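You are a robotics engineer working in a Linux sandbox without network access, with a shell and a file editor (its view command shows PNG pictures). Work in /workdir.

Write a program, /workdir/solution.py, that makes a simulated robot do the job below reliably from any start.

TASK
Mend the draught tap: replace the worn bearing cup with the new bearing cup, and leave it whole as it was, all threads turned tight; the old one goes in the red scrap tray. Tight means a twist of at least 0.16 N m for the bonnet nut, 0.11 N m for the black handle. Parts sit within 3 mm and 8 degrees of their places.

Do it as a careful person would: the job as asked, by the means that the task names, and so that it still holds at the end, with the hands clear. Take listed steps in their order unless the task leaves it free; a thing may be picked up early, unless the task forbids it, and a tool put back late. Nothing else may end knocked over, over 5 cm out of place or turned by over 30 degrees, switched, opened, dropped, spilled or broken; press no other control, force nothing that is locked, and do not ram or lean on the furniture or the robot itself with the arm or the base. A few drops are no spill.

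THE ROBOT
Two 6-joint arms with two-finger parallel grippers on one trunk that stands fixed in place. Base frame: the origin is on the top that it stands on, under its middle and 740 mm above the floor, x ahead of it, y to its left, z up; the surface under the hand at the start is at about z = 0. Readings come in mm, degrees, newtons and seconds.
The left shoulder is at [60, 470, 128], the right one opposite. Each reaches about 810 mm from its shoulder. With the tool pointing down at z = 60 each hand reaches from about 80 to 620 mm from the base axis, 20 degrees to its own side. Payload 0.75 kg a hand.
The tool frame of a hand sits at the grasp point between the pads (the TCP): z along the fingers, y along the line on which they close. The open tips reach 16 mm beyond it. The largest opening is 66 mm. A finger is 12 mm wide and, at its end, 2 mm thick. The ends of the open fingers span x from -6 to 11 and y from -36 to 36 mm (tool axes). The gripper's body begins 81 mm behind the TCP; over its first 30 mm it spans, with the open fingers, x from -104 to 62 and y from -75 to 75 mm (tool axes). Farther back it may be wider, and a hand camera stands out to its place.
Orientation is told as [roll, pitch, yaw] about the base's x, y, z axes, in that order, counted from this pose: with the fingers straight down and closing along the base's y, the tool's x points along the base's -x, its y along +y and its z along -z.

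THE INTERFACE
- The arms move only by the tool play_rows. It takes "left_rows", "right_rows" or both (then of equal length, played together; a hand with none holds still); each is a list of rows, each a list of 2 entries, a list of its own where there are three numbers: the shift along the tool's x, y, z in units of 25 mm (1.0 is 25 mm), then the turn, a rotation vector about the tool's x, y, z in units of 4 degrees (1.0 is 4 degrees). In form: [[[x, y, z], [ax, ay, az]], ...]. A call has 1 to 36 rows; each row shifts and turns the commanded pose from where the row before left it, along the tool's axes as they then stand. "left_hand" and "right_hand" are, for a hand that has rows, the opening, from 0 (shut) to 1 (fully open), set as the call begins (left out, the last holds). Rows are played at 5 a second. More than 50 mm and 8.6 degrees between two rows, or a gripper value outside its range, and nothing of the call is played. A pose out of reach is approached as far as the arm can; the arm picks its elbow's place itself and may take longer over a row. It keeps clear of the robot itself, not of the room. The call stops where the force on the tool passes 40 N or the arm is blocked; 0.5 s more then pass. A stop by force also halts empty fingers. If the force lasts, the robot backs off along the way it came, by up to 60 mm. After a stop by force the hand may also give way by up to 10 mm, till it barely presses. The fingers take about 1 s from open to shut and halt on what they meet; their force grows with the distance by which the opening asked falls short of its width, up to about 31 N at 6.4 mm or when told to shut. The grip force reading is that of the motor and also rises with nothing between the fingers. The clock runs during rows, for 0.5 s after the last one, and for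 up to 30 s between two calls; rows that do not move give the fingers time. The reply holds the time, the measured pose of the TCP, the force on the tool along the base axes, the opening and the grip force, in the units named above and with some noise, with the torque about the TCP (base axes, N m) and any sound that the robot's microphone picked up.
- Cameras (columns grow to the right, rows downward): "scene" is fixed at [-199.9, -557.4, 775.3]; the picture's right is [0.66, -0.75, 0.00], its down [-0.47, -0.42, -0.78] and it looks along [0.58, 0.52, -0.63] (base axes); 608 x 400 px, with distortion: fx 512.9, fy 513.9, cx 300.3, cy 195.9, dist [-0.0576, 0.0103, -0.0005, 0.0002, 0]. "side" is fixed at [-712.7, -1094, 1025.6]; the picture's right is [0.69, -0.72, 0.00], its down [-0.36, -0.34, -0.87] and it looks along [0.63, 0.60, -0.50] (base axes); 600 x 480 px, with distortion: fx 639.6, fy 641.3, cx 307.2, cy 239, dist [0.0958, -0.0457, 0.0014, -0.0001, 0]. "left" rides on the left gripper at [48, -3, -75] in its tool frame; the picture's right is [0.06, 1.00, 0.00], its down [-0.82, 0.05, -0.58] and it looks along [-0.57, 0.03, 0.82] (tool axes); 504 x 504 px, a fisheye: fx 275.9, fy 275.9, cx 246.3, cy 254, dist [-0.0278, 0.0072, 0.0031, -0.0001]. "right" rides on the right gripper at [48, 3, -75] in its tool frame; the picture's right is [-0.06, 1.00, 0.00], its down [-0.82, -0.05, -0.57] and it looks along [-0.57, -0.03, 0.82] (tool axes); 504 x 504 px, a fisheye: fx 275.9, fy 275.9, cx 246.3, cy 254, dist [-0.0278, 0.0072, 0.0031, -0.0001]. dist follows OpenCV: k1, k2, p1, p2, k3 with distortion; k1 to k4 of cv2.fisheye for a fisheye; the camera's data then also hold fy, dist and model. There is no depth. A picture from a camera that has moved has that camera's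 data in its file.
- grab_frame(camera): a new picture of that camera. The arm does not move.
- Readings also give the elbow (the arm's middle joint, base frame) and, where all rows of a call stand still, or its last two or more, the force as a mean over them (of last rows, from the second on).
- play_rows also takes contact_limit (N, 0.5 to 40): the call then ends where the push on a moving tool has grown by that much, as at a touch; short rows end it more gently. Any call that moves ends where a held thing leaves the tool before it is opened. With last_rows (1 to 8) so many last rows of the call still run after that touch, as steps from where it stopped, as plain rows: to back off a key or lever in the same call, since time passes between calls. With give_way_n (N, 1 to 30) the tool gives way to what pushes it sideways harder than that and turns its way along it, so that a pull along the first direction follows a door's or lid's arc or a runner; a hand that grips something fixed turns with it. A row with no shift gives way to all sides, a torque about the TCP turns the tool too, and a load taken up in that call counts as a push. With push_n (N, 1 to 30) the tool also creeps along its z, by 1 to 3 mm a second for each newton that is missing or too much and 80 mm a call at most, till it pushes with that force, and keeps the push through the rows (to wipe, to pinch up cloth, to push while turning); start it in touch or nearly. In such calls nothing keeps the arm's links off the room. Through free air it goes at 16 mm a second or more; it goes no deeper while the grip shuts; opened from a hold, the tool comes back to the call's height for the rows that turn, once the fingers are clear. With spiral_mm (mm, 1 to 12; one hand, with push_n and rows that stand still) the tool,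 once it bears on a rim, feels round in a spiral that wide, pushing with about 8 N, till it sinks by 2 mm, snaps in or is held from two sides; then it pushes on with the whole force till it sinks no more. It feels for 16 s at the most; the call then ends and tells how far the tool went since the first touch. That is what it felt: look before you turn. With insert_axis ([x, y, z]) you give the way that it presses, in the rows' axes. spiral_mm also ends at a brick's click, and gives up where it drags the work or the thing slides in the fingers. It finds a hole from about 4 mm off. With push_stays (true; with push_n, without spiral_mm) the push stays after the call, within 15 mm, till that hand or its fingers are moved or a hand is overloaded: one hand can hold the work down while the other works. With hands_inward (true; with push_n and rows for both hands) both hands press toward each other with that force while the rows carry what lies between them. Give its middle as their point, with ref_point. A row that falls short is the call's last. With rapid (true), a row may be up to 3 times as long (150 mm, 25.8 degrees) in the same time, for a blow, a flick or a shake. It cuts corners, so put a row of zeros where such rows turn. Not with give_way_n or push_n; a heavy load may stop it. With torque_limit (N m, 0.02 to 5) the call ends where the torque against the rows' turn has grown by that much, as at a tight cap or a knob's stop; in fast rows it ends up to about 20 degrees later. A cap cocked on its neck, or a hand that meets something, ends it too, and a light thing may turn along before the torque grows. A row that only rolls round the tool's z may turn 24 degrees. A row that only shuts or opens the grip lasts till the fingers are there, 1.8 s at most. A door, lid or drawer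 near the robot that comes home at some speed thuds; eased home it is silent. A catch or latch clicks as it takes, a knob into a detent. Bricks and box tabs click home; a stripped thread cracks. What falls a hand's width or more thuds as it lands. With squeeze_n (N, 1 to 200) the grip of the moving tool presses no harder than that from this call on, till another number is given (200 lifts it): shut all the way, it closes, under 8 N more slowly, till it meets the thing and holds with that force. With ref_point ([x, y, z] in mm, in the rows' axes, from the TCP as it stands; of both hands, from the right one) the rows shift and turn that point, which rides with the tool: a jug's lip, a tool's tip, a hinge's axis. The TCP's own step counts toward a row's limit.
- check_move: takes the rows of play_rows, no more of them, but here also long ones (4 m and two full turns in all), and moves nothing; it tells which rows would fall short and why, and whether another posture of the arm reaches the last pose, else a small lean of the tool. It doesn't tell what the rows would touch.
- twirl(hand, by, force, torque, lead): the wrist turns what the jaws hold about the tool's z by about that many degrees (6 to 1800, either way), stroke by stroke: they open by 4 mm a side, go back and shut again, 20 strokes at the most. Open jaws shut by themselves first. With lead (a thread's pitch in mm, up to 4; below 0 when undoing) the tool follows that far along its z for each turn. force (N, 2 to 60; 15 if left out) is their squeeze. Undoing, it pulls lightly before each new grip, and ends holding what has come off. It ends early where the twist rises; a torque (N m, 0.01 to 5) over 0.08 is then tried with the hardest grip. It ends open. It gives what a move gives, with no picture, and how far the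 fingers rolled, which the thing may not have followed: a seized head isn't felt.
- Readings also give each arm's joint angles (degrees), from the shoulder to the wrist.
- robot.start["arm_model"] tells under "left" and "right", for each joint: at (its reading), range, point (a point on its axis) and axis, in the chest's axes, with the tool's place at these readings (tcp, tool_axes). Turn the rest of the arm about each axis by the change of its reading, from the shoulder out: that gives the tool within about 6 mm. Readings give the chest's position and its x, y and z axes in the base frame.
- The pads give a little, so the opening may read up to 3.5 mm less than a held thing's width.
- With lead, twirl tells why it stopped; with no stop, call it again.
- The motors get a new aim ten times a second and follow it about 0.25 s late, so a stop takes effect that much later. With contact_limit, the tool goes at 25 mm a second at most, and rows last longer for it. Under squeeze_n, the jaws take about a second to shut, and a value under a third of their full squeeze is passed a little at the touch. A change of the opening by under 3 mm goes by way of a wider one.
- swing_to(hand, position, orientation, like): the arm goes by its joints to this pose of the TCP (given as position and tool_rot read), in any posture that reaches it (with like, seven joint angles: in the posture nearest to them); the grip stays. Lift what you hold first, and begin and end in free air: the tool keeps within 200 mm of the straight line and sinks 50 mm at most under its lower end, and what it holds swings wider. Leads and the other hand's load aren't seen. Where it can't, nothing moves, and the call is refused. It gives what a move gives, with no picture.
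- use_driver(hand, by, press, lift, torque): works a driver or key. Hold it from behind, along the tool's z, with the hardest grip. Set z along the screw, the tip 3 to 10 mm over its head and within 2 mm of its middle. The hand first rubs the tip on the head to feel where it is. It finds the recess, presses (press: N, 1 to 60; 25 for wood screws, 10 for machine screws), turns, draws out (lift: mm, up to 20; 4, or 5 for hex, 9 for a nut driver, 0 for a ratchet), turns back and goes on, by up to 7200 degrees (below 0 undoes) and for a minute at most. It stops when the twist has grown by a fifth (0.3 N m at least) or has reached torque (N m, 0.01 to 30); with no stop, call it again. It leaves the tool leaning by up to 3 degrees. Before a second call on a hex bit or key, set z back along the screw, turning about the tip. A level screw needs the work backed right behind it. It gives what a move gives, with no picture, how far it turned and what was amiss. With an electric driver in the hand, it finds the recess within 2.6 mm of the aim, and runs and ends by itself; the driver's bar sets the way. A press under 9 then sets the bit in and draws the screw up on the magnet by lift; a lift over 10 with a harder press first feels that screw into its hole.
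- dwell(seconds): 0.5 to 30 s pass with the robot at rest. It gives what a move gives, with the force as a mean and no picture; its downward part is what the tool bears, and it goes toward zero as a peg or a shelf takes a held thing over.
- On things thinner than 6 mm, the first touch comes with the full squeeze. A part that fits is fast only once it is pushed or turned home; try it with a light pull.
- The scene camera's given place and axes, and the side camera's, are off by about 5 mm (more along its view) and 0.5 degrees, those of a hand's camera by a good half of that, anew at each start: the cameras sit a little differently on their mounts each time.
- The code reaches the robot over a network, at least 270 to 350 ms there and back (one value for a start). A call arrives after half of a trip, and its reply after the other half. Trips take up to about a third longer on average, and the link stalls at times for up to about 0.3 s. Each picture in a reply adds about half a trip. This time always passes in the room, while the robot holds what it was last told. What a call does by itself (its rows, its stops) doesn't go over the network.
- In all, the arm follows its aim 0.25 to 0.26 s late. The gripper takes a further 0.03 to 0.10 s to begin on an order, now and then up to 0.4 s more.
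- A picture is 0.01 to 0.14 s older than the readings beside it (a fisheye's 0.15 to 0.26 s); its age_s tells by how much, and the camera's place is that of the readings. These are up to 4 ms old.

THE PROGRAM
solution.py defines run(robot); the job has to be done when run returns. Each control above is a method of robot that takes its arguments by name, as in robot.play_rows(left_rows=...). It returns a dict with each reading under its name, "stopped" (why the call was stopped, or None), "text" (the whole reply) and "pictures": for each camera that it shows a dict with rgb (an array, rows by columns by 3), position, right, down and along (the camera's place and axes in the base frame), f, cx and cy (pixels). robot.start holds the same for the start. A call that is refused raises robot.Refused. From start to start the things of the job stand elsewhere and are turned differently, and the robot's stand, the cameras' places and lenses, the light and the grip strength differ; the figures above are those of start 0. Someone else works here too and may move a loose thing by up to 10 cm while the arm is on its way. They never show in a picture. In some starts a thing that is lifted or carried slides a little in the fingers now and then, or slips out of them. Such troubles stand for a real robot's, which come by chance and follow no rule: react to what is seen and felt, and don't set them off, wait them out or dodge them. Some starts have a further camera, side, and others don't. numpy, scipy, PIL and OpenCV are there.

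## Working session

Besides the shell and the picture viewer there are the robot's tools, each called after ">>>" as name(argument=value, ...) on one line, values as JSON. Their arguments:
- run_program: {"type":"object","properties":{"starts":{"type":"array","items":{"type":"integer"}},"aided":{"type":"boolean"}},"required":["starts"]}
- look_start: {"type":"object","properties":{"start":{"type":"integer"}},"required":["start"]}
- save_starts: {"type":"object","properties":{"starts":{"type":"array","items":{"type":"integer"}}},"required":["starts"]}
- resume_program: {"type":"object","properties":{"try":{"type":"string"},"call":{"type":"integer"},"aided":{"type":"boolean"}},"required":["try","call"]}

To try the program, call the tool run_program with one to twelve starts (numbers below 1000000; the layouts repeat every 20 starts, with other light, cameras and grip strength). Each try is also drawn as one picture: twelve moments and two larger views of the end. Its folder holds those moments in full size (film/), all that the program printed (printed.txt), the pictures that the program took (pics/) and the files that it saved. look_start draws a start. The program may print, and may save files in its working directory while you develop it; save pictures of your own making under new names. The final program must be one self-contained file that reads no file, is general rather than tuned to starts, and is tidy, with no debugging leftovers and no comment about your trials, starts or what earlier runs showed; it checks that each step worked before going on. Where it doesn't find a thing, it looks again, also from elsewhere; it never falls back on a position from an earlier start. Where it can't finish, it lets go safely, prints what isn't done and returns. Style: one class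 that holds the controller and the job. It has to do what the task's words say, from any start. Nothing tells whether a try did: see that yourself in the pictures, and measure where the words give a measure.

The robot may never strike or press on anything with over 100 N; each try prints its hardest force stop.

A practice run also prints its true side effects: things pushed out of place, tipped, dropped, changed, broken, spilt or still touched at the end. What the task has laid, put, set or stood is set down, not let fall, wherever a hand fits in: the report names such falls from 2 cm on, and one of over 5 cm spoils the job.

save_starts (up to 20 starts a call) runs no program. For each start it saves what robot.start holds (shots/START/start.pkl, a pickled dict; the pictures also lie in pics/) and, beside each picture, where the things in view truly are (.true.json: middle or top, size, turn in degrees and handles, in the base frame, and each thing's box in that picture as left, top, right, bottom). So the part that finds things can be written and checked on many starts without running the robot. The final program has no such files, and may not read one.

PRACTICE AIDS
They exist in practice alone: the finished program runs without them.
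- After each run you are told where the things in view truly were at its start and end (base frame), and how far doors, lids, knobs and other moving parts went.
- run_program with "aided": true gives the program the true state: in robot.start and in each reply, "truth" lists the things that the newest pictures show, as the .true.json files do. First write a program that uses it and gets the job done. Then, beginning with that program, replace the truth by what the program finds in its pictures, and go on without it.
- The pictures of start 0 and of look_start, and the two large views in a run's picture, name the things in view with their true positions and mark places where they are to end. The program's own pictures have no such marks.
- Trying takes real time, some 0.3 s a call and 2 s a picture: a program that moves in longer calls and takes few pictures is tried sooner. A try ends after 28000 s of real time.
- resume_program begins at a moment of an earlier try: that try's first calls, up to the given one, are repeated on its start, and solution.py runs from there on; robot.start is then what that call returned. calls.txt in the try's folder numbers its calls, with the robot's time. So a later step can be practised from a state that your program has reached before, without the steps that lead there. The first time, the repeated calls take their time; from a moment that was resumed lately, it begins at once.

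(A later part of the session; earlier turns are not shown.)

```bash
cd /workdir; cat src/20_cam.py
```

```text
# ---------------------------------------------------------------- pictures

def make_view(picture):
    """A picture with its lens and pose; colours are divided by that of the green table."""
    rgb = picture["rgb"].astype(np.float32) + 2
    pixels = rgb[::4, ::4].reshape(-1, 3)
    pixels = pixels[(pixels[:, 1] > 35) & (pixels[:, 1] < 254)]
    greenness = pixels[:, 1] / (pixels[:, 0] + pixels[:, 2])
    table = np.median(pixels[greenness > np.percentile(greenness, 75)], 0)
    colour = rgb / table
    axes = square_up(np.transpose([picture["right"], picture["down"], picture["along"]]))
    return SimpleNamespace(
        colour=colour, white=257 / table, pose=frame(axes, picture["position"]),
        focal=np.array([picture["f"], picture.get("fy", picture["f"])]),
        centre=np.array([picture["cx"], picture["cy"]]),
        dist=np.array(picture.get("dist", np.zeros(5)), float), fisheye=picture.get("model") == "fisheye")


def altered(record, **changes):
    return SimpleNamespace(**{**vars(record), **changes})


def hues(view):
    """The view with most of its brightness taken out, so that chrome stands out by its outline alone."""
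    colour = ndimage.gaussian_filter(view.colour, (0.5, 0.5, 0))
    green = colour[..., 1:2]
    return altered(view, colour=np.dstack([2 * colour[..., ::2] / (green + 0.05), 0.3 * np.log(green + 0.1)]))


def is_table(colour):
    red, green, blue = np.moveaxis(colour, -1, 0)
    return (np.abs(red / green - 1) < 0.14) & (np.abs(blue / green - 1) < 0.1) & (green > 0.3)


def lens_scale(view, angle):
    return 1 + sum(k * angle ** (2 * n + 2) for n, k in enumerate(view.dist[:4]))


def project(view, points, pose=None):
    pose = view.pose if pose is None else pose
    local = (np.asarray(points, float) - pose[:3, 3]) @ pose[:3, :3]
    if view.fisheye:
        radius = np.linalg.norm(local[..., :2], axis=-1, keepdims=True) + 1e-9
        angle = np.minimum(np.arctan2(radius, local[..., 2:]), 1.6)
        flat = local[..., :2] / radius * angle * lens_scale(view, angle)
    else:
        flat = np.clip(local[..., :2] / np.maximum(local[..., 2:], 1), -1.5, 1.5)
        square = (flat ** 2).sum(-1, keepdims=True)
        flat = flat * (1 + view.dist[0] * square + view.dist[1] * square ** 2)
    return flat * view.focal + view.centre


def rays(view, pixels):
    seen = (np.asarray(pixels, float) - view.centre) / view.focal
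    size = np.linalg.norm(seen, axis=-1, keepdims=True) + 1e-9
    true = size
    for _ in range(6):
        true = size / (lens_scale(view, true) if view.fisheye
                       else 1 + view.dist[0] * true ** 2 + view.dist[1] * true ** 4)
    angle = true if view.fisheye else np.arctan(true)
    return np.concatenate([seen / size * np.sin(angle), np.cos(angle)], -1) @ view.pose[:3, :3].T


def on_level(view, pixels, height):
    direction = rays(view, pixels)
    return view.pose[:3, 3] + direction * (height - view.pose[2, 3]) / np.minimum(direction[..., 2:], -1e-3)


def in_picture(view, pixels, margin=6):
    height, width = view.colour.shape[:2]
    inside = (pixels > margin).all(-1) & (pixels < [width - 1 - margin, height - 1 - margin]).all(-1)
    return inside & (np.linalg.norm(pixels - view.centre, axis=-1) < (285 - margin if view.fisheye else 1e4))


def sample(image, pixels):
    if image.ndim == 3:
        return np.stack([sample(image[..., k], pixels) for k in range(image.shape[2])], -1)
    return ndimage.map_coordinates(image, [pixels[..., 1], pixels[..., 0]], order=1, mode="nearest")


def outline_normals(view, points, tangents, inner, pose=None):
    """Pixels of outline points and the picture's normals there, pointing away from the inner points."""
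    pixels = project(view, points, pose)
    along = unit(project(view, points + 0.1 * tangents, pose) - pixels)
    normals = np.stack([along[:, 1], -along[:, 0]], 1)
    return pixels, normals * np.sign(((pixels - project(view, inner, pose)) * normals).sum(1, keepdims=True))


def find_edges(image, pixels, normals, reach):
    """Along each normal, the place within reach where the image rises most steeply, and that slope."""
    step, pad = 0.25, 6
    offsets = np.arange(-reach - pad * step, reach + pad * step + 1e-6, step)
    profiles = sample(image, pixels[:, None] + normals[:, None] * offsets[:, None])
    slopes = ndimage.gaussian_filter1d(profiles, 0.6 / step, axis=1, order=1, mode="nearest") / step
    if slopes.ndim == 3:
        slopes = np.linalg.norm(slopes, axis=-1)
    best, index = slopes[:, pad:-pad].argmax(1) + pad, np.arange(len(pixels))
    before, peak, after = (slopes[index, best + k] for k in (-1, 0, 1))
    found = offsets[best] + step * np.clip(0.5 * (before - after) / (before - 2 * peak + after - 1e-9), -1, 1)
    return pixels + normals * found[:, None], peak * ((peak >= before) & (peak >= after))


def bright_spot(image, pixel, radius):
    """The middle of the bright spot near a pixel, and how far it stands out."""
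    grid = np.mgrid[-1:1:25j, -1:1:25j].reshape(2, -1).T
    grid = grid[np.linalg.norm(grid, axis=1) <= 1]
    rim = np.linalg.norm(grid, axis=1) > 0.8
    for _ in range(5):
        values = sample(image, pixel + radius * grid)
        ground = np.median(values[rim])
        contrast = np.percentile(values, 95) - ground
        weights = np.clip((values - ground) / (contrast + 1e-6) - 0.15, 0, 0.4) + 1e-9
        pixel = pixel + radius * weights @ grid / weights.sum()
    return pixel, contrast if np.percentile(values[rim], 85) - ground < 0.5 * contrast else 0


# ---------------------------------------------------------------- the fingers and the stand as landmarks

def finger_outline(opening):
    """Points on the outline of both fingers as the hand's camera sees it, with tangents and inner points."""
    points, tangents = [], []
    for side in (-1, 1):
        face = side * opening / 2
        for start, direction, steps in (
                ([-0.93, face, TIP], [-0.167, 0, -1], np.linspace(3, 50, 12)),
                ([-0.93, face, TIP], [1, 0, 0], np.linspace(2, 7.8, 6)),
                ([8.81, face + side * 1.69, TIP], [0.263, side * 0.207, -1], np.linspace(3, 35, 12))):
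            points += [np.add(start, np.multiply(direction, s)) for s in steps]
            tangents += [direction] * len(steps)
    points = np.array(points)
    inner = np.c_[np.full(len(points), 5.0), np.sign(points[:, 1]) * opening / 2, np.minimum(points[:, 2], 8)]
    return points, np.array(tangents, float), inner


def fit_mount(arm, views):
    """Learn where the camera sits on the hand from the outline of the open fingers in some pictures."""
    lens = views[0]
    shade = np.log(np.max([view.colour[..., 1] for view in views], 0) + 0.25)
    points, tangents, inner = finger_outline(FULL_OPENING)
    pixels, normals = outline_normals(lens, points, tangents, inner, arm.camera)
    shifts = np.mgrid[-7:7.1:0.7, -6:6.1:0.75, -11:11.1:1.0].reshape(3, -1).T
    trials, smooth = project(lens, points - shifts[:, None], arm.camera), ndimage.gaussian_filter(shade, 1)
    contrast = np.clip(sample(smooth, trials + 2.5 * normals) - sample(smooth, trials - 2.5 * normals), -1, 0.7)
    mount, prior = np.r_[0, 0, 0, shifts[contrast.sum(1).argmax()]], arm.covariance[MOUNT, MOUNT]
    for reach in (4, 2, 1.5):
        pixels, normals = outline_normals(lens, points, tangents, inner, nudged(arm.camera, mount))
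        found, slopes = find_edges(np.exp(shade / 2), pixels, normals, reach)
        good = slopes > 0.05

        def misses(change):
            return ((project(lens, points, nudged(arm.camera, change)) - found) * normals).sum(1)[good] / 0.4
        mount, posterior = robust_fit(misses, mount, PLAY_SPREAD / 10, arm.errors[MOUNT], np.linalg.inv(prior), reach)
    if (np.abs(misses(mount)) < 1.5).sum() < 0.7 * len(points):
        return False
    learn(arm, np.eye(len(arm.errors))[MOUNT], prior, mount - arm.errors[MOUNT], posterior)
    return True


def stand_marks(view, pose, reach):
    """Screws and edges of the stand near their expected pixels: points, pixels, normals and weights."""
    green, marks = view.colour[..., 1], []
    for screw in SCREWS:
        pixel = project(view, screw, pose)
        if in_picture(view, pixel, 10):
            found, contrast = bright_spot(green, pixel, 6.5 * view.focal[0] / np.linalg.norm(screw - pose[:3, 3]))
            if contrast > 0.25 and np.linalg.norm(found - pixel) < reach + 1:
                marks += [(screw, found, normal, 1 / 0.3) for normal in np.eye(2)]
    points, outward = rectangle(*PLATE, 8)
    points[((pose[:3, 3] - points) * outward).sum(1) > 0, 2] = 0
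    pixels, normals = outline_normals(view, points, np.cross(outward, UP), points - outward, pose)
    found, slopes = find_edges(green, pixels, normals, reach)
    inside = sample(view.colour, found - 3.5 * normals)
    good = (in_picture(view, pixels) & (slopes > 0.05) & is_table(sample(view.colour, found + 3 * normals))
            & ~is_table(inside) & (inside[:, 1] > 0.17))
    marks += [(p, f, n, 1 / 0.6) for p, f, n in zip(points[good], found[good], normals[good])]
    return [np.array(column) for column in zip(*marks)] if marks else None


def fit_stand(view, prior, start=np.zeros(6), reaches=(6, 3, 2)):
    """The change of the view's pose that lays the stand over its picture, or None where too little shows."""
    change = start
    for reach in reaches:
        marks = stand_marks(view, nudged(view.pose, change), reach)
        if marks is None:
            return None
        points, found, normals, weights = marks

        def misses(trial):
            return ((project(view, points, nudged(view.pose, trial)) - found) * normals).sum(1) * weights
        change, posterior = robust_fit(misses, change, PLAY_SPREAD / 10, 0, np.linalg.inv(prior), reach / 2)
    agree = np.abs(misses(change)) < 1.5
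    if agree.sum() < 16 or agree.mean() < 0.6:
        return None
    return SimpleNamespace(change=change, posterior=posterior, support=int(agree.sum()))


def locate(arm, view, start=None):
    """Set the view's pose on the bench from the arm's model and, where the stand shows, learn from it."""
    view.pose = true_camera(arm, view.joints, arm.errors)
    slope = jacobian(lambda errors: difference(true_camera(arm, view.joints, errors), view.pose),
                     arm.errors, ERROR_SPREAD / 100)
    prior = slope @ arm.covariance @ slope.T + np.diag(PLAY_SPREAD ** 2)
    fit = view.fit = fit_stand(view, prior, np.zeros(6) if start is None else difference(start, view.pose))
    if fit is not None:
        learn(arm, slope, prior, fit.change, fit.posterior)
        view.pose = nudged(view.pose, fit.change)
    view.tool = view.pose @ np.linalg.inv(nudged(arm.camera, arm.errors[MOUNT]))
    return fit


def find_plate(view):
    """Search a picture, posed in the base frame, for the stand's plate, which looks the same after a half turn.
    Gives the base's and the camera's bench poses."""
    grey = view.colour.min(2)
    spots = ndimage.gaussian_filter(grey, 1.2) - ndimage.gaussian_filter(grey, 3.5)
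    rows, columns = np.nonzero((spots == ndimage.maximum_filter(spots, 7)) & (spots > 0.05))
    pixels = np.c_[columns, rows].astype(float)
    angles = np.linspace(0, 2 * np.pi, 12, endpoint=False)
    places = on_level(view, pixels, PLATE[4])
    around = sample(view.colour, project(view, places[:, None] + 7.5 * np.c_[np.cos(angles), np.sin(angles), 0 * angles]))
    plain = (~is_table(around) & (np.abs(around[..., 0] / around[..., 2] - 1) < 0.25)).mean(1) > 0.7
    keep = plain & (np.linalg.norm(places[:, :2] - [300, 0], axis=1) < 450) & (around[..., 1].std(1) < 0.15)
    order = np.argsort(-spots[rows, columns][keep])[:30]
    pixels, places = pixels[keep][order], places[keep][order]
    guesses = {}
    for (i, j), (a, b) in itertools.product(itertools.permutations(range(len(places)), 2), ((0, 1), (1, 2))):
        seen, true = places[j] - places[i], SCREWS[b] - SCREWS[a]
        if abs(np.linalg.norm(seen) / np.linalg.norm(true) - 1) > 0.13:
            continue
        turn = rotation(UP * (np.arctan2(true[1], true[0]) - np.arctan2(seen[1], seen[0])))
        bench = frame(turn, (SCREWS[a] + SCREWS[b] - turn @ (places[i] + places[j])) / 2)
        distances = np.linalg.norm(apply(bench, places)[:, None] - SCREWS, axis=2)
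        pairs = tuple((k, distances[:, k].argmin()) for k in range(4) if distances[:, k].min() < 14)
        if len(pairs) >= 3:
            guesses[pairs] = bench
    prior, best = np.diag(np.r_[np.radians([3, 3, 6]), 25, 25, 6] ** 2), None
    for pairs, bench in guesses.items():
        screws, spots_used = map(list, zip(*pairs))
        trial = altered(view, pose=bench @ view.pose)
        change, _ = robust_fit(
            lambda c: (project(trial, SCREWS[screws], nudged(trial.pose, c)) - pixels[spots_used]).ravel(),
            np.zeros(6), PLAY_SPREAD / 10, 0, np.linalg.inv(prior), 10)
        fit = fit_stand(trial, prior, change, (4, 2))
        if fit is not None and fit.support >= (best[0] if best else 28):
            best = (fit.support, bench, nudged(trial.pose, fit.change))
    return best and best[1:]


def find_tap(arm, views):
    """Learn the bench's place from some pictures. Tells whether they agree on it, and on which way round the tap stands:
    the right way, nothing bright shows where the dark handle and back plate should be."""
    solid = np.array([[6 * np.cos(a), 6 * np.sin(a), z] for a in range(6) for z in range(165, 211, 9)]
                     + [[62, y, z] for y in range(-20, 21, 8) for z in range(55, 86, 6)], float)
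    for view in views:
        view.pose = true_camera(arm, view.joints, arm.errors)
        found = find_plate(view)
        for turn in (np.eye(4), HALF_TURN) if found else ():
            trial = altered(arm, bench=turn @ found[0])
            fitted = [view] if locate(trial, view, turn @ found[1]) else []
            fitted += [other for other in views if other is not view and locate(trial, other)]
            gaps, turned_gaps = (sum(share(other, is_table(other.colour) | (other.colour[..., 1] > 0.9), points) for other in fitted)
                                 for points in (solid, apply(HALF_TURN, solid)))
            if sum(other.fit.support for other in fitted) > 21 * len(views) and turned_gaps > gaps + 0.3:
                vars(arm).update(vars(trial))
                return True
    return False
```

```bash
cd /workdir; cat src/25_parts.py
```

```text
# ---------------------------------------------------------------- the parts and the tray

def circle(radius, height, angles):
    return np.stack([radius * np.cos(angles), radius * np.sin(angles), height + 0 * angles], -1)


def has_tint(colour, tint):
    red, green, blue = np.moveaxis(colour, -1, 0)
    return np.all([(low < value) & (value < high)
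                   for value, (low, high) in zip((red / green, blue / green, green), tint)], 0)


def tinted(view, part):
    """The pixels that have the part's colour, or its glare."""
    glare = (view.colour > 0.88 * view.white).sum(2) >= 2
    return has_tint(view.colour, part.tint) | (glare & part.shiny)


def unhidden(view, points):
    """Which points the fingers do not hide."""
    eye, local = (apply(np.linalg.inv(view.tool), p) for p in (view.pose[:3, 3], points))
    clear = True
    for face in (11, -4):
        way = (face - eye[0]) / np.minimum(local[..., 0] - eye[0], -1e-6)
        hit = eye + way[..., None] * (local - eye)
        clear &= (way > 1) | (np.abs(hit[..., 1]) < view.opening / 2 - 1) | (hit[..., 2] > TIP + 1)
    return clear


def share(view, mask, points):
    """The share of the points, along their last axis, that are seen to fall on the mask."""
    pixels = project(view, points)
    return (sample(mask.astype(np.float32), pixels) * in_picture(view, pixels, 2) * unhidden(view, points)).mean(-1)


def rim_points(part, pose, eye):
    """Points on the rims that show from the eye, and their tangents, in the part's own frame."""
    x, y, _ = apply(np.linalg.inv(pose), eye)
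    points = []
    for radius, height, bearing, half in part.rims:
        flank = np.degrees(np.arccos(min(1, radius / np.hypot(x, y))))
        if bearing == 0 and half < 180:
            half = max(1, min(half, flank - 5))
        angles = bearing + np.linspace(-half, half, int(half * radius / 30)) if half else np.array([-flank, flank])
        points += list(circle(radius, height, np.arctan2(y, x) + np.radians(angles)))
    return np.array(points), np.cross(UP, points)


def fit_part(view, part, pose, spread, trials, shown=None):
    """Lay the part's rims over the picture's edges: first the best of some trial changes of its pose, then
    a fit within the spread. Gives the new pose and the share of the rims that lie on an edge."""
    points, tangents = rim_points(part, pose, view.pose[:3, 3])
    if shown is not None:
        visible = shown(apply(pose, points))
        points, tangents = points[visible], tangents[visible]

    def outline(change):
        placed = nudged(pose, change)
        return outline_normals(view, apply(placed, points), tangents @ placed[:3, :3].T, apply(placed, points * UP))
    _, normals = outline(np.zeros(6))
    arms = points @ pose[:3, :3].T
    tried = project(view, pose[:3, 3] + arms + np.cross(trials[:, None, :3], arms) + trials[:, None, 3:])
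    steps = np.linalg.norm(sample(view.colour, tried + 1.3 * normals) - sample(view.colour, tried - 1.3 * normals), axis=-1)
    change = trials[(np.sqrt(np.minimum(steps, 0.6)).mean(1) - 0.003 * ((trials / spread) ** 2).sum(1)).argmax()]
    for reach in (2.5, 1.5):
        pixels, normals = outline(change)
        found, slopes = find_edges(view.colour, pixels, normals, reach)
        good = (slopes > 0.03) & in_picture(view, pixels)

        def misses(trial):
            return ((project(view, apply(nudged(pose, trial), points)) - found) * normals).sum(1)[good] / 0.7
        change, _ = robust_fit(misses, change, PLAY_SPREAD / 10, 0, np.diag(spread ** -2.0), 1)
    return nudged(pose, change), (np.abs(misses(change)) < 1.3).sum() / len(points)


def fit_upright(view, part, foot, reach, rise=0.3):
    """Where an upright part's foot is, within reach and rise of a guess, and the fit's support."""
    steps = np.linspace(-reach, reach, 2 * int(reach / 0.6) + 1)
    shifts = np.array(list(itertools.product(steps, steps, np.arange(-int(rise), rise))))
    spread = np.r_[0.002, 0.002, 0.002, reach, reach, rise]
    pose, support = fit_part(view, part, frame(origin=foot), spread, np.pad(shifts, ((0, 0), (3, 0))))
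    return pose[:3, 3], support


def fit_held(view, part, expected):
    """A held part's pose in the tool's frame, near the expected one, and the fit's support."""
    own = altered(view, pose=np.linalg.inv(view.tool) @ view.pose)
    tilt, ahead, along = np.mgrid[-0.18:0.18:7j, -5:5:21j, -6:6:13j].reshape(3, -1)
    trials = np.c_[0 * tilt, tilt, 0 * tilt, ahead + tilt * expected[2, 3], 0 * tilt, along]
    spread = np.r_[0.01, 0.03, 0.003, 2 + 0.02 * expected[2, 3], 0.4, 1.5]
    return fit_part(own, part, expected, spread, trials, lambda points: np.abs(points[:, 1]) < 0.82 * part.radius)


def find_held(view, part, expected):
    """A held part's pose in the tool's frame, even if it has slid along the fingers; else the expected one."""
    best = (0.45, expected)
    for slide in range(-70, 80, 10):
        if slide == 0 or TIP - 2 < expected[2, 3] + slide < TIP + part.height:
            hold, support = fit_held(view, part, shifted(expected, UP * slide))
            best = max(best, (support - 0.08 * (slide != 0), hold), key=lambda fit: fit[0])
    return best[1]


def face_ring(part):
    return circle(part.face, part.height, np.linspace(0, 2 * np.pi, 14, False))


def spot_part(view, part, near, reach, ground=None):
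    """Places within reach of a point where the part seems to stand on the table: (score up to 1, foot), best first."""
    mask = tinted(view, part)
    ground = (is_table(view.colour) if ground is None else ground) & ~mask
    rows, columns = np.nonzero(ndimage.binary_closing(mask, iterations=2 + int(2 * part.face)))
    tops = on_level(view, np.c_[columns, rows], part.height)
    seen = (level_distance(tops, near) < reach) & (level_distance(tops, view.pose[:3, 3]) < 2 * view.pose[2, 3])
    feet = np.pad(np.unique(np.round(tops[seen, :2] / 2), axis=0) * 2, ((0, 0), (0, 1)))
    feet = feet[share(view, mask, feet[:, None] + face_ring(part)) > 0.45]
    sight = feet - view.pose[:3, 3]
    angles = np.arctan2(sight[:, 1:2], sight[:, :1]) + np.linspace(-1.6, 1.6, 9)
    radius = part.radius + 1.5 + np.linalg.norm(sight, axis=1, keepdims=True) / 130
    scores = (share(view, mask, feet[:, None] + face_ring(part)) ** 2
              * (0.15 + 0.85 * share(view, ground, feet[:, None] + circle(radius, part.height, angles)))
              * (0.15 + 0.85 * share(view, ground, feet[:, None] + circle(radius, 0, angles + np.pi))))
    spots = []
    while len(spots) < 4 and scores.max(initial=0) > 0.15:
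        apart = level_distance(feet, feet[scores.argmax()])
        spots.append((scores.max(), feet[(apart < 8) & (scores > 0.93 * scores.max())].mean(0)))
        scores = scores * (apart > 2 * part.radius)
    return spots


def confirm_part(view, part, guesses):
    """The foot of the part where a close picture shows it standing on the table near one of some guesses, or None."""
    mask, best = tinted(view, part), (0.42, None)
    for guess in guesses:
        foot, support = fit_upright(view, part, guess * [1, 1, 0], 6)
        if support > best[0] and (support > 0.68 or share(view, mask, foot + face_ring(part)) > 0.4):
            best = (support, foot)
    return best[1]


def lump(part):
    """A stand-in with which spot_part finds a part that lies on its side."""
    return part._replace(radius=np.hypot(part.radius, part.height / 2), height=1.6 * part.radius,
                         face=min(part.radius, part.height / 2) / 2)


def grain(view):
    """How clearly each pixel lies on an edge, and which way that faces: a complex number of twice the angle."""
    down, right = (ndimage.gaussian_filter(np.sqrt(view.colour), (0.7, 0.7, 0), order) for order in np.eye(3, dtype=int)[:2])
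    squares = (right + 1j * down) ** 2
    return ndimage.gaussian_filter(squares.sum(2), 0.7) / (ndimage.gaussian_filter(np.abs(squares).sum(2), 0.7) + 0.001)


def lying(part):
    """The part with the rims that show when it lies on its side."""
    if part is HANDLE:
        rims = [(radius, height, 0, 60) for radius, height, _, half in part.rims if half] + [(9.8, 0, 0, 60)]
        return part._replace(rims=rims + [(9.8 if z < 15 else 8.1 + 0.07 * z, z, 90, 0) for z in range(3, 68, 4)])
    ends = [(16.8, 0), (16.8, 25.5), (15, 30)] if part is NUT else [(part.radius - 0.3, z) for z in (0, part.height)]
    flanks = [(part.radius, z, 90, 0) for z in np.linspace(0.15, 0.8, 8) * part.height]
    return part._replace(rims=[(radius, z, 0, 65) for radius, z in ends] + flanks)


def how_it_lies(views, part, near):
    """The middle of a part on the table and the way from its foot to its top, from some close pictures, or None."""
    ways = [(part, np.eye(3))] + [(UPTURNED_NUT, np.eye(3))] * (part is NUT)
    ways += [(lying(part), rotation(UP * yaw) @ rotation([0, np.pi / 2, 0]))
             for yaw in np.radians(np.arange(0, 360 if part.thread else 180, 6))]
    grains, fits = [grain(view) for view in views], []
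    for shape, axes in ways:
        stands = axes[2, 2] > 0.5
        reach = 10 if stands else 7 + part.height // 4
        shifts = np.mgrid[-reach:reach + 1, -10:11].reshape(2, -1).T @ [np.cross(axes[:, 1], UP), axes[:, 1]]
        middle = near * [1, 1, 0] + UP * (part.height if stands else part.width + 1) / 2
        pose, scores = frame(axes, middle - axes[:, 2] * part.height / 2), 0
        for view, field in zip(views, grains):
            points, tangents = rim_points(shape, pose, view.pose[:3, 3])
            facing = outline_normals(view, apply(pose, points), tangents @ axes.T, apply(pose, points * UP))[1] @ [1, 1j]
            pixels = np.clip(project(view, apply(pose, points) + shifts[:, None]).round().astype(int), 0, len(field) - 1)
            scores = scores + (field[pixels[..., 1], pixels[..., 0]] / facing ** 2).real.mean(1) / len(views)
        fits.append((scores.max(), middle + shifts[scores.argmax()], -UP if shape is UPTURNED_NUT else axes[:, 2]))
    score, middle, axis = max(fits, key=lambda fit: fit[0])
    ring = middle * [1, 1, 0] + face_ring(part if abs(axis[2]) > 0.5 else lump(part))
    shown = np.mean([share(view, tinted(view, part), ring) for view in views])
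    return (middle, axis) if score > 0.3 and shown > 0.4 else None


def on_chart(field, points):
    """The values of a field over the chart under some points."""
    return sample(field, (np.atleast_2d(points)[..., 1::-1] - CHART[0, 0, 1::-1]) / CELL).reshape(np.shape(points)[:-1])


def find_tray(view):
    """The middle of the red tray where a picture shows enough of its outline, or None."""
    red = ndimage.binary_closing(has_tint(view.colour, RED), iterations=2)
    depth = ndimage.distance_transform_edt(share(view, red, CHART[:, :, None] + np.outer([2, 14, 26], UP)) > 0.9)
    if depth.max() * CELL < 15:
        return None
    rim, outward = rectangle(*TRAY, 12)
    middle, grid = CHART[depth == depth.max()][0], np.mgrid[-6:7, -6:7, 0:1].reshape(3, -1).T
    for step in (6, 1.5):
        middles, best = middle + step * grid, -np.inf
        for yaw in np.radians(np.arange(0, 180, 9)):
            points, normals = middles[:, None] + rim @ rotation(UP * yaw).T, outward @ rotation(UP * yaw).T
            inner, outer = points - 4 * normals, points + 5 * normals
            outer[((view.pose[:3, 3] - points) * normals).sum(-1) > 0, 2] = 0
            scores = (share(view, red, inner) + share(view, ~red, outer)) / 2 - share(view, ~red, inner) - share(view, red, outer)
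            if scores.max() > best:
                best, middle = scores.max(), middles[scores > scores.max() - 0.01].mean(0)
    return middle if best > 0.4 else None


def shows_in_tray(view, part, tray):
    """Whether a picture shows the part standing or lying on the tray's floor."""
    floor = has_tint(view.colour, PINK)
    return any(score > 0.35 for shape in (part, lump(part)) for score, _ in spot_part(view, shape, tray, 70, floor))
```

```bash
cd /workdir; cat src/30_arm.py
```

```text
class TapMender:
    """The controller of both arms, and the job."""

    def __init__(self, robot):
        self.robot = robot
        self.arms = [make_arm(robot.start, hand) for hand in HANDS]
        self.note(robot.start)
        for arm in self.arms:
            arm.aim = arm.read
            mounted = make_view(robot.start["pictures"][arm.name]).pose @ np.linalg.inv(arm.camera)
            arm.camera_offset = mounted[:3, 3] - arm.read[:3, 3]
        self.steps = ([(self.strip, part) for part in (HANDLE, COLLAR, NUT, WASHER)] + [(self.scrap, WORN_CUP)]
                      + [(self.refit, part) for part in (NEW_CUP, WASHER, NUT, COLLAR, HANDLE)] + [(self.straighten, HANDLE)])
        self.work = None
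        self.stack = {WORN_CUP, WASHER, NUT, COLLAR, HANDLE}
        self.places = {}
        self.last_seen = np.zeros(3)
        self.tray = None
        self.overviews = []
        self.table_votes, self.paper_votes = np.zeros((2,) + CHART.shape[:2])
        self.from_things = self.from_paper = np.full(CHART.shape[:2], 500.0)

    # ------------------------------------------------------------ readings and rows

    def note(self, reply):
        for arm in self.arms:
            if arm.name + "_position" in reply:
                turn = Rotation.from_euler("xyz", reply[arm.name + "_tool_rot"], degrees=True).as_matrix()
                arm.read = frame(turn @ FINGERS_DOWN, reply[arm.name + "_position"])
                coarse = np.radians(np.array(reply[arm.name + "_joint angles"])[JOINTS])
                fine = inverse(arm, arm.read, coarse)
                arm.joints = coarse if fine is None else fine
                arm.opening = reply[arm.name + "_opening"]
                arm.force = np.array(reply[arm.name + "_force"])
                arm.twist = reply[arm.name + "_torque"][2]

    def call(self, control, **arguments):
        reply = getattr(self.robot, control)(**arguments)
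        self.note(reply)
        return reply

    def tool(self, arm):
        """Where the tool truly is on the bench."""
        return true_tool(arm, arm.joints, arm.errors)

    def foot(self, arm):
        """Where the held part's foot is on the bench."""
        return (self.tool(arm) @ arm.hold)[:3, 3]

    def play(self, arm, aims, opening=None):
        """Play one row for each aim. A stop, or the loss of the held part, is a mishap."""
        options = {} if opening is None else {arm.name + "_hand": float(np.clip(opening / FULL_OPENING, 0, 1))}
        arm.parked = False
        for first in range(0, len(aims), 36):
            rows = []
            for aim in aims[first:first + 36]:
                step, arm.aim = np.linalg.inv(arm.aim) @ aim, aim
                rows.append([(step[:3, 3] / 25).tolist(), (np.degrees(rotvec(step[:3, :3])) / 4).tolist()])
            stopped = self.call("play_rows", **{arm.name + "_rows": rows}, **options)["stopped"]
            if stopped:
                arm.aim = arm.read
            if arm.part and arm.opening < arm.part.width - 5:
                part, arm.part = arm.part, None
                self.last_seen = self.foot(arm)
                raise Mishap(f"the {part.name} left the fingers")
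            if stopped:
                raise Mishap(f"the {arm.name} arm was stopped: {stopped}")

    def shift(self, arm, shift, pace=10):
        self.play(arm, line(arm.aim, shifted(arm.aim, shift), pace))

    def roll(self, arm, degrees, pitch=0.0, pace=23.9, rest=0):
        """Roll about the tool's axis, anticlockwise from above, rising by a pitch for each turn."""
        count = int(np.ceil(abs(degrees) / pace + 1e-6))
        aims = [arm.aim @ frame(rotation(-UP * np.radians(angle)), -UP * pitch * angle / 360)
                for angle in np.linspace(0, degrees, count + 1)[1:]]
        self.play(arm, aims + aims[-1:] * rest)

    def rolled(self, arm):
        """How far the wrist is rolled, anticlockwise from above, in degrees."""
        return arm.side * np.degrees(arm.joints[5])

    # ------------------------------------------------------------ moves on the bench

    def aim_for(self, arm, pose):
        joints = joints_for(arm, pose, arm.joints)
        if joints is None:
            raise Mishap(f"a pose is out of the {arm.name} arm's reach")
        return forward(arm, joints)[0]

    def tool_for(self, arm, point, yaw):
        """The tool pose that brings the TCP, or the held part's foot, upright to a point."""
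        if arm.part is None:
            return within_reach(arm, upright(point, yaw))
        return within_reach(arm, frame(rotation(UP * np.radians(yaw)), point) @ np.linalg.inv(arm.hold), point)

    def move(self, arm, pose, offset=None, pace=20):
        """Go to a bench pose in a straight line, with the aim set off by what the arm is known to miss."""
        aim = nudged(self.aim_for(arm, pose), arm.droop if offset is None else offset)
        self.play(arm, line(arm.aim, aim, pace))

    def rise(self, arm, height, pace=12):
        """Go straight up until the TCP is at this height."""
        pose = self.tool(arm)
        pivot = self.foot(arm) if arm.part else pose[:3, 3]
        lift = UP * max(0, height - pose[2, 3])
        self.move(arm, within_reach(arm, shifted(pose, lift), pivot + lift), arm.droop - arm.drag, pace)

    def settle_at(self, arm, pose, within=0.7, tries=4):
        """Come to rest at a bench pose, correcting the aim by what the readings still miss."""
        goal = self.aim_for(arm, pose)
        for _ in range(tries):
            aim = nudged(goal, arm.droop)
            self.play(arm, line(arm.aim, aim, 20) + shrinking_spiral(arm, aim))
            miss = difference(goal, arm.read)
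            if miss[5] < -4 and arm.force[2] > 11:
                raise Mishap(f"the {arm.name} hand meets something on its way down")
            arm.droop = arm.droop + miss * [0.7, 0.7, 0.7, 1, 1, 1]
            if np.linalg.norm(miss[3:] * [1, 1, 0.5]) < within:
                break

    def lower_to(self, arm, pose, top=20, within=1.5):
        """Come down on a bench pose in steps, each of which corrects what the one before missed.
        Gives the offset with which the aim should go on downward."""
        def above(height):
            pivot = (pose @ arm.hold if arm.part else pose)[:3, 3] + UP * height
            return within_reach(arm, shifted(pose, UP * height), pivot)
        self.settle_at(arm, above(top), within)
        offset = arm.droop + arm.drag
        for height in (10, 4) + (0,) * 7:
            self.move(arm, above(height), offset, 5)
            miss = difference(self.aim_for(arm, above(height)), arm.read)
            offset = offset + miss * [0.3, 0.3, 0.3, 0.8, 0.8, 0.6] * (1 if height else 0.7)
            if height == 4:
                arm.drag = offset - arm.droop
            if height == 0 and (arm.part or (abs(miss[5]) < 2 and level_distance(miss[3:], 0) < 2.5)):
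                return offset
        raise Mishap(f"the {arm.name} hand does not come to its place")

    def feel_down(self, arm, height):
        """Go on down in small steps until the held part rests, as it should at this height, then ease off."""
        heights, stalled = [self.foot(arm)[2]], 2
        lowest = height - max(12, self.tool(arm)[2, 3] - TIP - heights[0])
        while len(heights) <= stalled or heights[-1 - stalled] - heights[-1] > 1.6:
            self.shift(arm, -2.5 * UP)
            heights.append(self.foot(arm)[2])
            stalled = 2 if heights[-1] < height + 2.5 else 3
            if heights[-1] < lowest:
                raise Mishap(f"the {arm.part.name} found no rest")
        self.shift(arm, 2 * stalled * UP)

    def room(self, points, without=None):
        """How far each point is from the things on the table, apart from one part."""
        things, paper, height = on_chart(self.from_things, points), on_chart(self.from_paper, points), points[..., 2]
        posts = [(np.zeros(3), 17, 125), (np.zeros(3), 13, 212 if HANDLE in self.stack else LEVER_TOP),
                 (base_pose(self.arms[0], self.arms[0].errors)[:3, 3], 60, 1000)]
        posts += [([x, 0, 0], 24, 92) for x in (-25, 25, 50)]
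        posts += [(foot, part.radius, part.height) for part, foot in self.places.items() if part is not without]
        distances = [np.hypot(things, shortfall(32, height)), np.hypot(paper + 0.25 * height, shortfall(270, height))]
        for foot, radius, top in posts:
            aside, over = level_distance(points, foot) - radius, height - top
            distances.append(np.where((aside > 0) & (over > 0), np.hypot(aside, over), np.maximum(aside, over)))
        return np.min(distances, 0)

    def hand_points(self, arm):
        points = gripper_points(arm.opening)
        if arm.part is None:
            return points
        return np.vstack([points, apply(arm.hold, circle(arm.part.radius, 0, np.arange(6)))])

    def travel(self, arm, pose, opening=None):
        """Go to a pose in the open along the clearest of some routes."""
        goal = posture(arm, pose)
        if goal is None:
            raise Mishap(f"a pose is out of the {arm.name} arm's reach")
        ends, points, best = (self.tool(arm), pose), self.hand_points(arm), None
        heights = np.array([0, 100, 180]) + arm.hold[2, 3] if arm.part else (0, 130, 200, 260)
        for height, back in itertools.product(heights, (0, 110)) if arm.oriented else [(0, 0)]:
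            corners = [posture(arm, within_reach(arm, shifted(end, UP * shortfall(end[2, 3], height)
                                                              + back * unit((shoulder(arm) - end[:3, 3]) * [1, 1, 0]))))
                       for end in ends if back or end[2, 3] < height]
            if any(corner is None for corner in corners):
                continue
            route = [arm.joints]
            for corner in corners + [goal]:
                route += joint_line(arm, route[-1], corner, 30 if arm.part else 40) + [corner]
            swept = np.array([apply(true_tool(arm, joints, arm.errors), points) for joints in route])
            gaps = np.minimum(self.room(swept), swept[..., 2] + 10).min(1)
            cost = (shortfall(gaps, 45) ** 2 + 3 * shortfall(gaps, 20) ** 2 + 15).sum()
            if best is None or cost < best[0]:
                best = (cost, route)
        aims = [nudged(forward(arm, joints)[0], arm.droop) for joints in best[1][1:]]
        self.play(arm, line(arm.aim, aims[0], 45) + aims[1:], opening)

    def before_chest(self, arm, x, y, z, yaw):
        """A bench pose given in the base frame, with y and yaw counted toward the arm's own side."""
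        return within_reach(arm, base_pose(arm, arm.errors) @ upright([x, arm.side * y, z], arm.side * yaw))

    def park(self, arm):
        if not arm.parked:
            self.travel(arm, self.before_chest(arm, 280, 440, 300, 0))
            arm.parked = True

    def use(self, arm):
        """Clear the bench of the other arm, and let this one learn its errors if it has not yet."""
        self.park(self.other(arm))
        if arm.oriented and not arm.studied:
            self.study(arm)
        return arm

    def other(self, arm):
        return next(other for other in self.arms if other is not arm)

    # ------------------------------------------------------------ looking

    def picture(self, arm):
        """A picture from the hand's camera, once the arm has come to rest."""
        view = make_view(self.call("grab_frame", camera=arm.name)["pictures"][arm.name])
        fine = inverse(arm, shifted(view.pose @ np.linalg.inv(arm.camera), -arm.camera_offset), arm.joints)
        view.joints, view.opening = arm.joints if fine is None else fine, arm.opening
        return view

    def look(self, arm):
        view = self.picture(arm)
        locate(arm, view)
        return view

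    def chart(self, view):
        """Add what a picture shows of the free table, the leaflet and the tray to the chart."""
        pixels = project(view, CHART)
        colour = sample(view.colour, pixels)
        seen = in_picture(view, pixels) & (level_distance(CHART, view.pose[:3, 3]) < 1.9 * view.pose[2, 3])
        self.table_votes += seen & is_table(colour)
        self.paper_votes += seen & has_tint(colour, WHITE)
        if self.tray is None:
            self.spot_tray(view)
        paper = ndimage.binary_opening(ndimage.binary_closing(self.paper_votes > self.table_votes, iterations=2), iterations=4)
        things = ndimage.binary_opening(self.table_votes == 0)
        self.from_things, self.from_paper = (CELL * ndimage.distance_transform_edt(~cells) if cells.any()
                                             else np.full(cells.shape, 500.0) for cells in (things, paper))
        self.overviews.append(view)

    def spot_tray(self, view):
        """Take the tray's place from a picture, if it shows there."""
        self.tray = find_tray(view)
        if self.tray is not None:
            self.table_votes[level_distance(CHART, self.tray) < 50] = 0

    def orient(self, arm):
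        """Look round from above until the camera's mount is known and the tap is found."""
        self.use(arm)
        views, mounted = [], False
        for place in LOOKOUTS:
            self.travel(arm, self.before_chest(arm, *place))
            views.append(self.picture(arm))
            mounted = mounted or (len(views) >= 3 and fit_mount(arm, views))
            if mounted and find_tap(arm, views):
                arm.oriented = True
                for view in views:
                    self.chart(view)
                return
        raise Unfinished(f"the {arm.name} hand's camera did not find the tap")

    def study(self, arm):
        """Look at the tap's plate from several sides and heights to learn the arm's errors."""
        home = shoulder(arm)
        beyond = shortfall(530, level_distance(home, 0))
        seen = 0
        for bearing, distance, height in ((0, 150, 230), (0, 165, 100), (45, 155, 150), (20, 150, 220),
                                          (-40, 160, 135), (-35, 150, 230)):
            angle = np.arctan2(home[1], home[0]) + arm.side * np.radians(bearing)
            self.travel(arm, self.tool_for(arm, circle(distance + beyond / 2, height, angle), np.degrees(angle) + 180))
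            view = self.look(arm)
            seen += view.fit is not None
            self.chart(view)
        if seen < 3:
            raise Unfinished(f"the {arm.name} hand's camera cannot make out the tap's plate")
        arm.studied = True
```

```bash
cd /workdir; sed -n 1,290p src/40_job.py
```

```text
    # ------------------------------------------------------------ gripping

    def shut_on(self, arm, part):
        self.play(arm, [arm.aim], opening=0)
        if abs(arm.opening - part.width) > 3:
            raise Mishap(f"the fingers did not close on the {part.name}")
        arm.part = part

    def grip(self, arm, part, foot, view=None):
        """Take hold of a part whose foot stands here, as a picture just taken shows it or else by the arm's model."""
        error = np.zeros(6) if view is None else difference(view.tool, self.tool(arm))
        self.shut_on(arm, part)
        tool, height = nudged(self.tool(arm), error), min(part.grip, 0.6 * part.height)
        arm.hold = held_pose(apply(np.linalg.inv(tool), foot + UP * height), UP @ tool[:3, :3], height)

    def let_go(self, arm, gap=26):
        opening, arm.part = arm.opening + gap, None
        self.play(arm, [arm.aim], opening=opening)

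    def check_hold(self, arm):
        """See how the part lies in the fingers; gives the picture."""
        view = self.look(arm)
        arm.hold = find_held(view, arm.part, arm.hold)
        return view

    def grip_pose(self, arm, part, foot, yaw):
        """The tool pose around a standing part; a thin ring is taken by the middle of the fingertips."""
        pose = upright(foot + UP * part.grip, yaw) @ frame(origin=[0 if part.thread else -2, 0, 0])
        return within_reach(arm, pose, foot + UP * part.height / 2)

    def stance(self, arm, part, pose, spare=28):
        """A score for a pose of the hand round a part, with so much opening to spare: high where the hand has room
        and the joints are at ease."""
        joints, points = posture(arm, pose), gripper_points(2 * part.radius + spare)
        if joints is None:
            return -np.inf
        gap, tips = self.room(apply(pose, points), part), points[:, 2] > -25
        return (min(gap[~tips].min(), 30) + np.interp(gap[tips].min(), [0, 5, 12], [-12, 2.5, 6]) - 2 * abs(joints[5])
                - 50 * shortfall(joints[[2, 4]], [0.35, 0.8]).sum())

    def best_grip(self, arm, part, foot):
        """The score and the yaw of the clearest and most upright way to stand the hand round a part."""
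        poses = {yaw: self.grip_pose(arm, part, foot, yaw) for yaw in range(-180, 180, 15)}
        return max((self.stance(arm, part, pose) - 0.6 * lean_of(pose) - 150 * abs(pose[2, 1]), yaw) for yaw, pose in poses.items())

    def best_arm(self, part, foot):
        return max(self.arms, key=lambda arm: self.best_grip(arm, part, foot)[0] + 10 * (arm is self.work))

    # ------------------------------------------------------------ on the table

    def free_spot(self, *arms, clearance=60, reach=545):
        """A free place on the table near the tap that these arms reach well."""
        base = base_pose(arms[0], arms[0].errors)[:3, 3]
        cost = (np.abs(level_distance(CHART, 0) - 150) + 6 * shortfall(self.room(CHART), clearance)
                + 2 * shortfall(self.from_paper, 160) + 4 * shortfall(level_distance(CHART, base), 200))
        for arm in arms:
            span = level_distance(CHART, shoulder(arm))
            cost += 0.3 * span + 4 * (shortfall(reach, span) + shortfall(span, 270))
        return CHART[np.unravel_index(cost.argmin(), cost.shape)]

    def spots(self, view, part, near, reach):
        """What spot_part gives, less what lies on the tap, the leaflet or another part."""
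        others = [(foot, other.radius + 4) for other, foot in self.places.items() if other.name != part.name]
        return [(score, foot) for score, foot in spot_part(view, part, near, reach)
                if on_chart(self.from_paper, foot) > 10
                and all(level_distance(foot, other) > gap for other, gap in others + [(np.zeros(3), 45)])]

    def find_part(self, view, part, near):
        return confirm_part(view, part, [near] + [foot for _, foot in self.spots(view, part, near, 140)])

    def sightings(self, shapes, views):
        """Places where these pictures may show one of these shapes, likeliest first."""
        spots, places = [spot for view in views for shape in shapes for spot in self.spots(view, shape, np.zeros(3), 600)], []
        while len(places) < 3:
            weights = [sum(score ** 3 for score, other in spots if level_distance(foot, other) < 20) + own ** 3
                       for own, foot in spots]
            if max(weights, default=0) < 0.2:
                break
            places.append(spots[int(np.argmax(weights))][1])
            spots = [spot for spot in spots if level_distance(spot[1], places[-1]) >= 25]
        return places

    def look_over(self, arm, part, place):
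        over = place * [1, 1, 0] + UP * (130 + 80 * (level_distance(place, 0) < 120))
        self.travel(self.use(arm), self.grip_pose(arm, part, over, self.best_grip(arm, part, over)[1]), opening=FULL_OPENING)
        return self.look(arm)

    def search(self, part):
        """Places where a part may stand or lie: seen from over where it was last, then from all round."""
        shapes = (part, lump(part))
        yield from self.sightings(shapes, [self.look_over(self.best_arm(part, self.last_seen), part, self.last_seen)])[:1]
        for arm in (self.work, self.other(self.work)):
            self.use(arm)
            views = []
            for place in LOOKOUTS:
                self.travel(arm, self.before_chest(arm, *place), opening=FULL_OPENING)
                views.append(self.look(arm))
                self.chart(views[-1])
            yield from self.sightings(shapes, views)

    def examine(self, arm, part, near):
        """What how_it_lies makes of a place, seen from three sides."""
        yaw, views = self.best_grip(arm, part, near + UP * 80)[1], []
        for turn in (0, 60, -60, 120, -120):
            pose = self.grip_pose(arm, part, near + UP * 80, yaw + turn)
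            if len(views) < 3 and (turn == 0 or self.stance(arm, part, pose) > 5):
                self.travel(arm, pose, opening=FULL_OPENING)
                views.append(self.look(arm))
        spots = self.sightings((part, lump(part)), views)
        for spot in [spot for spot in spots if level_distance(spot, near) < 50] + [near]:
            found = how_it_lies(views, part, spot)
            if found:
                return found
        return None

    def turn_over(self, arm, part, middle, axis):
        """Turn a part that lies or stands on its head by a quarter, with the hand tilted to one side and then to
        the other, and put it down in the open. Where the hand has no room to tilt, the part is only moved.
        Gives the part's new axis."""
        def best(ways, middle):
            return max((self.stance(arm, part, tilted(part, middle, *way), 16), *way) for way in ways)
        del self.places[part]
        spot, yaw, lies = self.free_spot(arm, clearance=130, reach=480), bearing_of(axis), abs(axis[2]) < 0.5
        ways = [(yaw, TILT), (yaw + 180, -TILT)] + [(yaw, -TILT), (yaw + 180, TILT)] * (not part.thread)
        ways = ways if lies else list(itertools.product(range(0, 360, 30), (TILT, -TILT)))
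        score, yaw, tilt = best(ways, middle)
        if score < (28 if level_distance(middle, spot) > 25 else 10):
            _, yaw, tilt = best([(yaw, 0) for yaw, _ in ways], middle)
        pose = within_reach(arm, tilted(part, middle, yaw, tilt), middle)
        self.travel(arm, within_reach(arm, shifted(pose, 60 * UP), middle + 60 * UP), opening=2 * part.radius + 16)
        self.lower_to(arm, pose)
        self.shut_on(arm, part)
        tool, height = self.tool(arm), (part.height if lies == bool(tilt) else part.width + 1) / 2
        arm.hold = held_pose(apply(np.linalg.inv(tool), middle), UP @ tool[:3, :3] * [-1 if tilt else 1, 0, 1], height)
        self.rise(arm, 75)
        yaw = max(range(-180, 180, 15), key=lambda yaw: sum(best([(yaw, tilt)], spot + UP * height)[0] for tilt in (TILT, -TILT)))
        self.travel(arm, self.tool_for(arm, spot + UP * 40, yaw))
        self.set_down(arm, spot, yaw)
        return self.tool(arm)[:3, :3] @ (axis @ tool[:3, :3])

    def stand_up(self, part, near):
        """Look closely at a place and turn the part there onto its foot. Tells whether the part is there."""
        expected = np.zeros(3)
        for _ in range(7):
            arm = self.use(self.best_arm(part, near))
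            found = self.examine(arm, part, near)
            if not found and not expected.any():
                return False
            if not found:
                break
            middle, axis = found
            self.places[part] = self.last_seen = middle * [1, 1, 0]
            if axis[2] > 0.5:
                return True
            expected = self.turn_over(arm, part, middle, -axis if axis[:2] @ expected[:2] < -0.5 else axis)
            near = self.places[part]
        raise Mishap(f"the {part.name} does not stay standing")

    def whereabouts(self, part):
        """Places where a part stands: where it was left, else where a search finds it and stands it up."""
        if part in self.places:
            yield self.places[part]
            self.last_seen = self.places.pop(part)
        for near in self.search(part):
            if self.stand_up(part, near):
                yield self.places[part]
                del self.places[part]

    def close_in(self, part, foot, taker):
        """Follow a part with the camera and grip it. Gives the arm, or None where the part is not there."""
        arm = None
        for _ in range(7):
            if arm is None:
                arm = self.use(taker or self.best_arm(part, foot))
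                yaw = self.best_grip(arm, part, foot)[1]
                self.travel(arm, self.grip_pose(arm, part, foot + UP * 75, yaw), opening=2 * part.radius + 28)
                seen = self.find_part(self.look(arm), part, foot)
                if seen is None:
                    return None
                moved, foot = level_distance(seen, foot), seen
                self.places[part] = foot
                if moved > 20:
                    arm = None
                    continue
            self.lower_to(arm, self.grip_pose(arm, part, foot, yaw))
            view = self.look(arm)
            seen = self.find_part(view, part, foot)
            if seen is not None:
                self.places[part] = foot = seen
                ahead, aside, below = apply(np.linalg.inv(view.tool), self.grip_pose(arm, part, foot, yaw)[:3, 3])
                if abs(ahead) < 1.8 and abs(aside) < 3.5 and abs(below) < 2.5:
                    self.grip(arm, part, foot, view)
                    return arm
            if seen is None or np.hypot(ahead, aside) > 8:
                self.rise(arm, part.grip + 75)
                arm = None
        raise Mishap(f"the hand did not get round the {part.name}")

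    def pick_up(self, part, taker=None):
        for foot in self.whereabouts(part):
            arm = self.close_in(part, foot, taker)
            if arm:
                self.rise(arm, part.grip + 45)
                self.check_hold(arm)
                self.places.pop(part)
                return arm
        raise Unfinished(f"the {part.name} was not found")

    def hover(self, arm, spot):
        """Carry the held part to above a place; gives the yaw to set it down with."""
        yaw = self.best_grip(arm, arm.part, spot)[1]
        self.travel(arm, self.tool_for(arm, spot + UP * 60, yaw))
        return yaw

    def set_down(self, arm, spot, yaw):
        """Lower the held part until it stands, let go and draw back; gives a picture of it."""
        part = arm.part
        self.lower_to(arm, self.tool_for(arm, spot + UP * 7, yaw), within=4)
        self.feel_down(arm, spot[2])
        if self.foot(arm)[2] > spot[2] + 7:
            raise Mishap(f"something is in the way of the {part.name}")
        self.places[part] = self.foot(arm) * [1, 1, 0]
        self.let_go(arm)
        self.rise(arm, part.grip + 70)
        return self.look(arm)

    def put_aside(self, arm, *takers):
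        """Stand the held part on a free place of the table."""
        part, spot = arm.part, self.free_spot(arm, *takers)
        yaw = self.hover(arm, spot)
        self.check_hold(arm)
        seen = self.find_part(self.set_down(arm, spot, yaw), part, self.places[part])
        if seen is None:
            raise Mishap(f"the {part.name} does not stand where it was put")
        self.places[part] = seen

    # ------------------------------------------------------------ at the tap

    def at_tap(self, arm, aside, back, height):
        """The pose, looking across the tap, with the TCP or the held part's foot off the lever's axis by so much."""
        return self.tool_for(arm, np.array([-aside, arm.side * back, height], float), -90 * arm.side)

    def reach_round(self, arm, part):
        """Stand the open fingers around a part on the tap; the handle is entered from the side."""
        pose = self.grip_pose(arm, part, UP * part.seat, -90 * arm.side)
        if part is HANDLE:
            self.travel(arm, self.at_tap(arm, 0, 85, pose[2, 3]), opening=FULL_OPENING)
            self.move(arm, pose)
            self.look(arm)
            self.settle_at(arm, pose)
        else:
            self.travel(arm, self.at_tap(arm, 0, 0, LEVER_TOP + 35), opening=2 * part.radius + 28)
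            self.look(arm)
            self.lower_to(arm, pose)

    def leave_tap(self, arm):
        """Draw the open hand back from the tap."""
        if HANDLE in self.stack:
            self.roll(arm, self.side_roll(arm))
            self.move(arm, self.at_tap(arm, 0, 85, self.tool(arm)[2, 3]))
        else:
            self.rise(arm, LEVER_TOP + 25)

    def side_roll(self, arm):
        """The roll that makes the hand look across the tap."""
        return arm.side * np.degrees(posture(arm, self.at_tap(arm, 0, 0, LEVER_TOP))[5]) - self.rolled(arm)

    def regrip(self, arm, roll, recentre=False):
        """Open, roll the wrist to this angle, and shut again on the same part."""
        part, hold = arm.part, arm.hold
        self.let_go(arm, 22)
        self.roll(arm, roll - self.rolled(arm))
        if recentre:
            self.look(arm)
            self.settle_at(arm, upright(UP * (part.seat + part.grip + 3), bearing_of(-self.tool(arm)[:3, 0])), 1.0, 2)
        self.grip(arm, part, UP * part.seat)
        arm.hold = hold

    def unscrew(self, arm):
        """Undo the held part stroke by stroke until a light pull lifts it."""
        part, turned = arm.part, 0
        while turned < part.thread.run + 2400:
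            self.regrip(arm, -ROLL_END)
            self.roll(arm, 2 * ROLL_END, PITCH)
            turned += 2 * ROLL_END
            if turned > part.thread.run + 200:
                aim, before = arm.aim, arm.read[2, 3]
                while arm.aim[2, 3] < aim[2, 3] + 22 and arm.force[2] > -10:
                    self.shift(arm, 6 * UP, 3)
                    if arm.read[2, 3] > before + 5:
```

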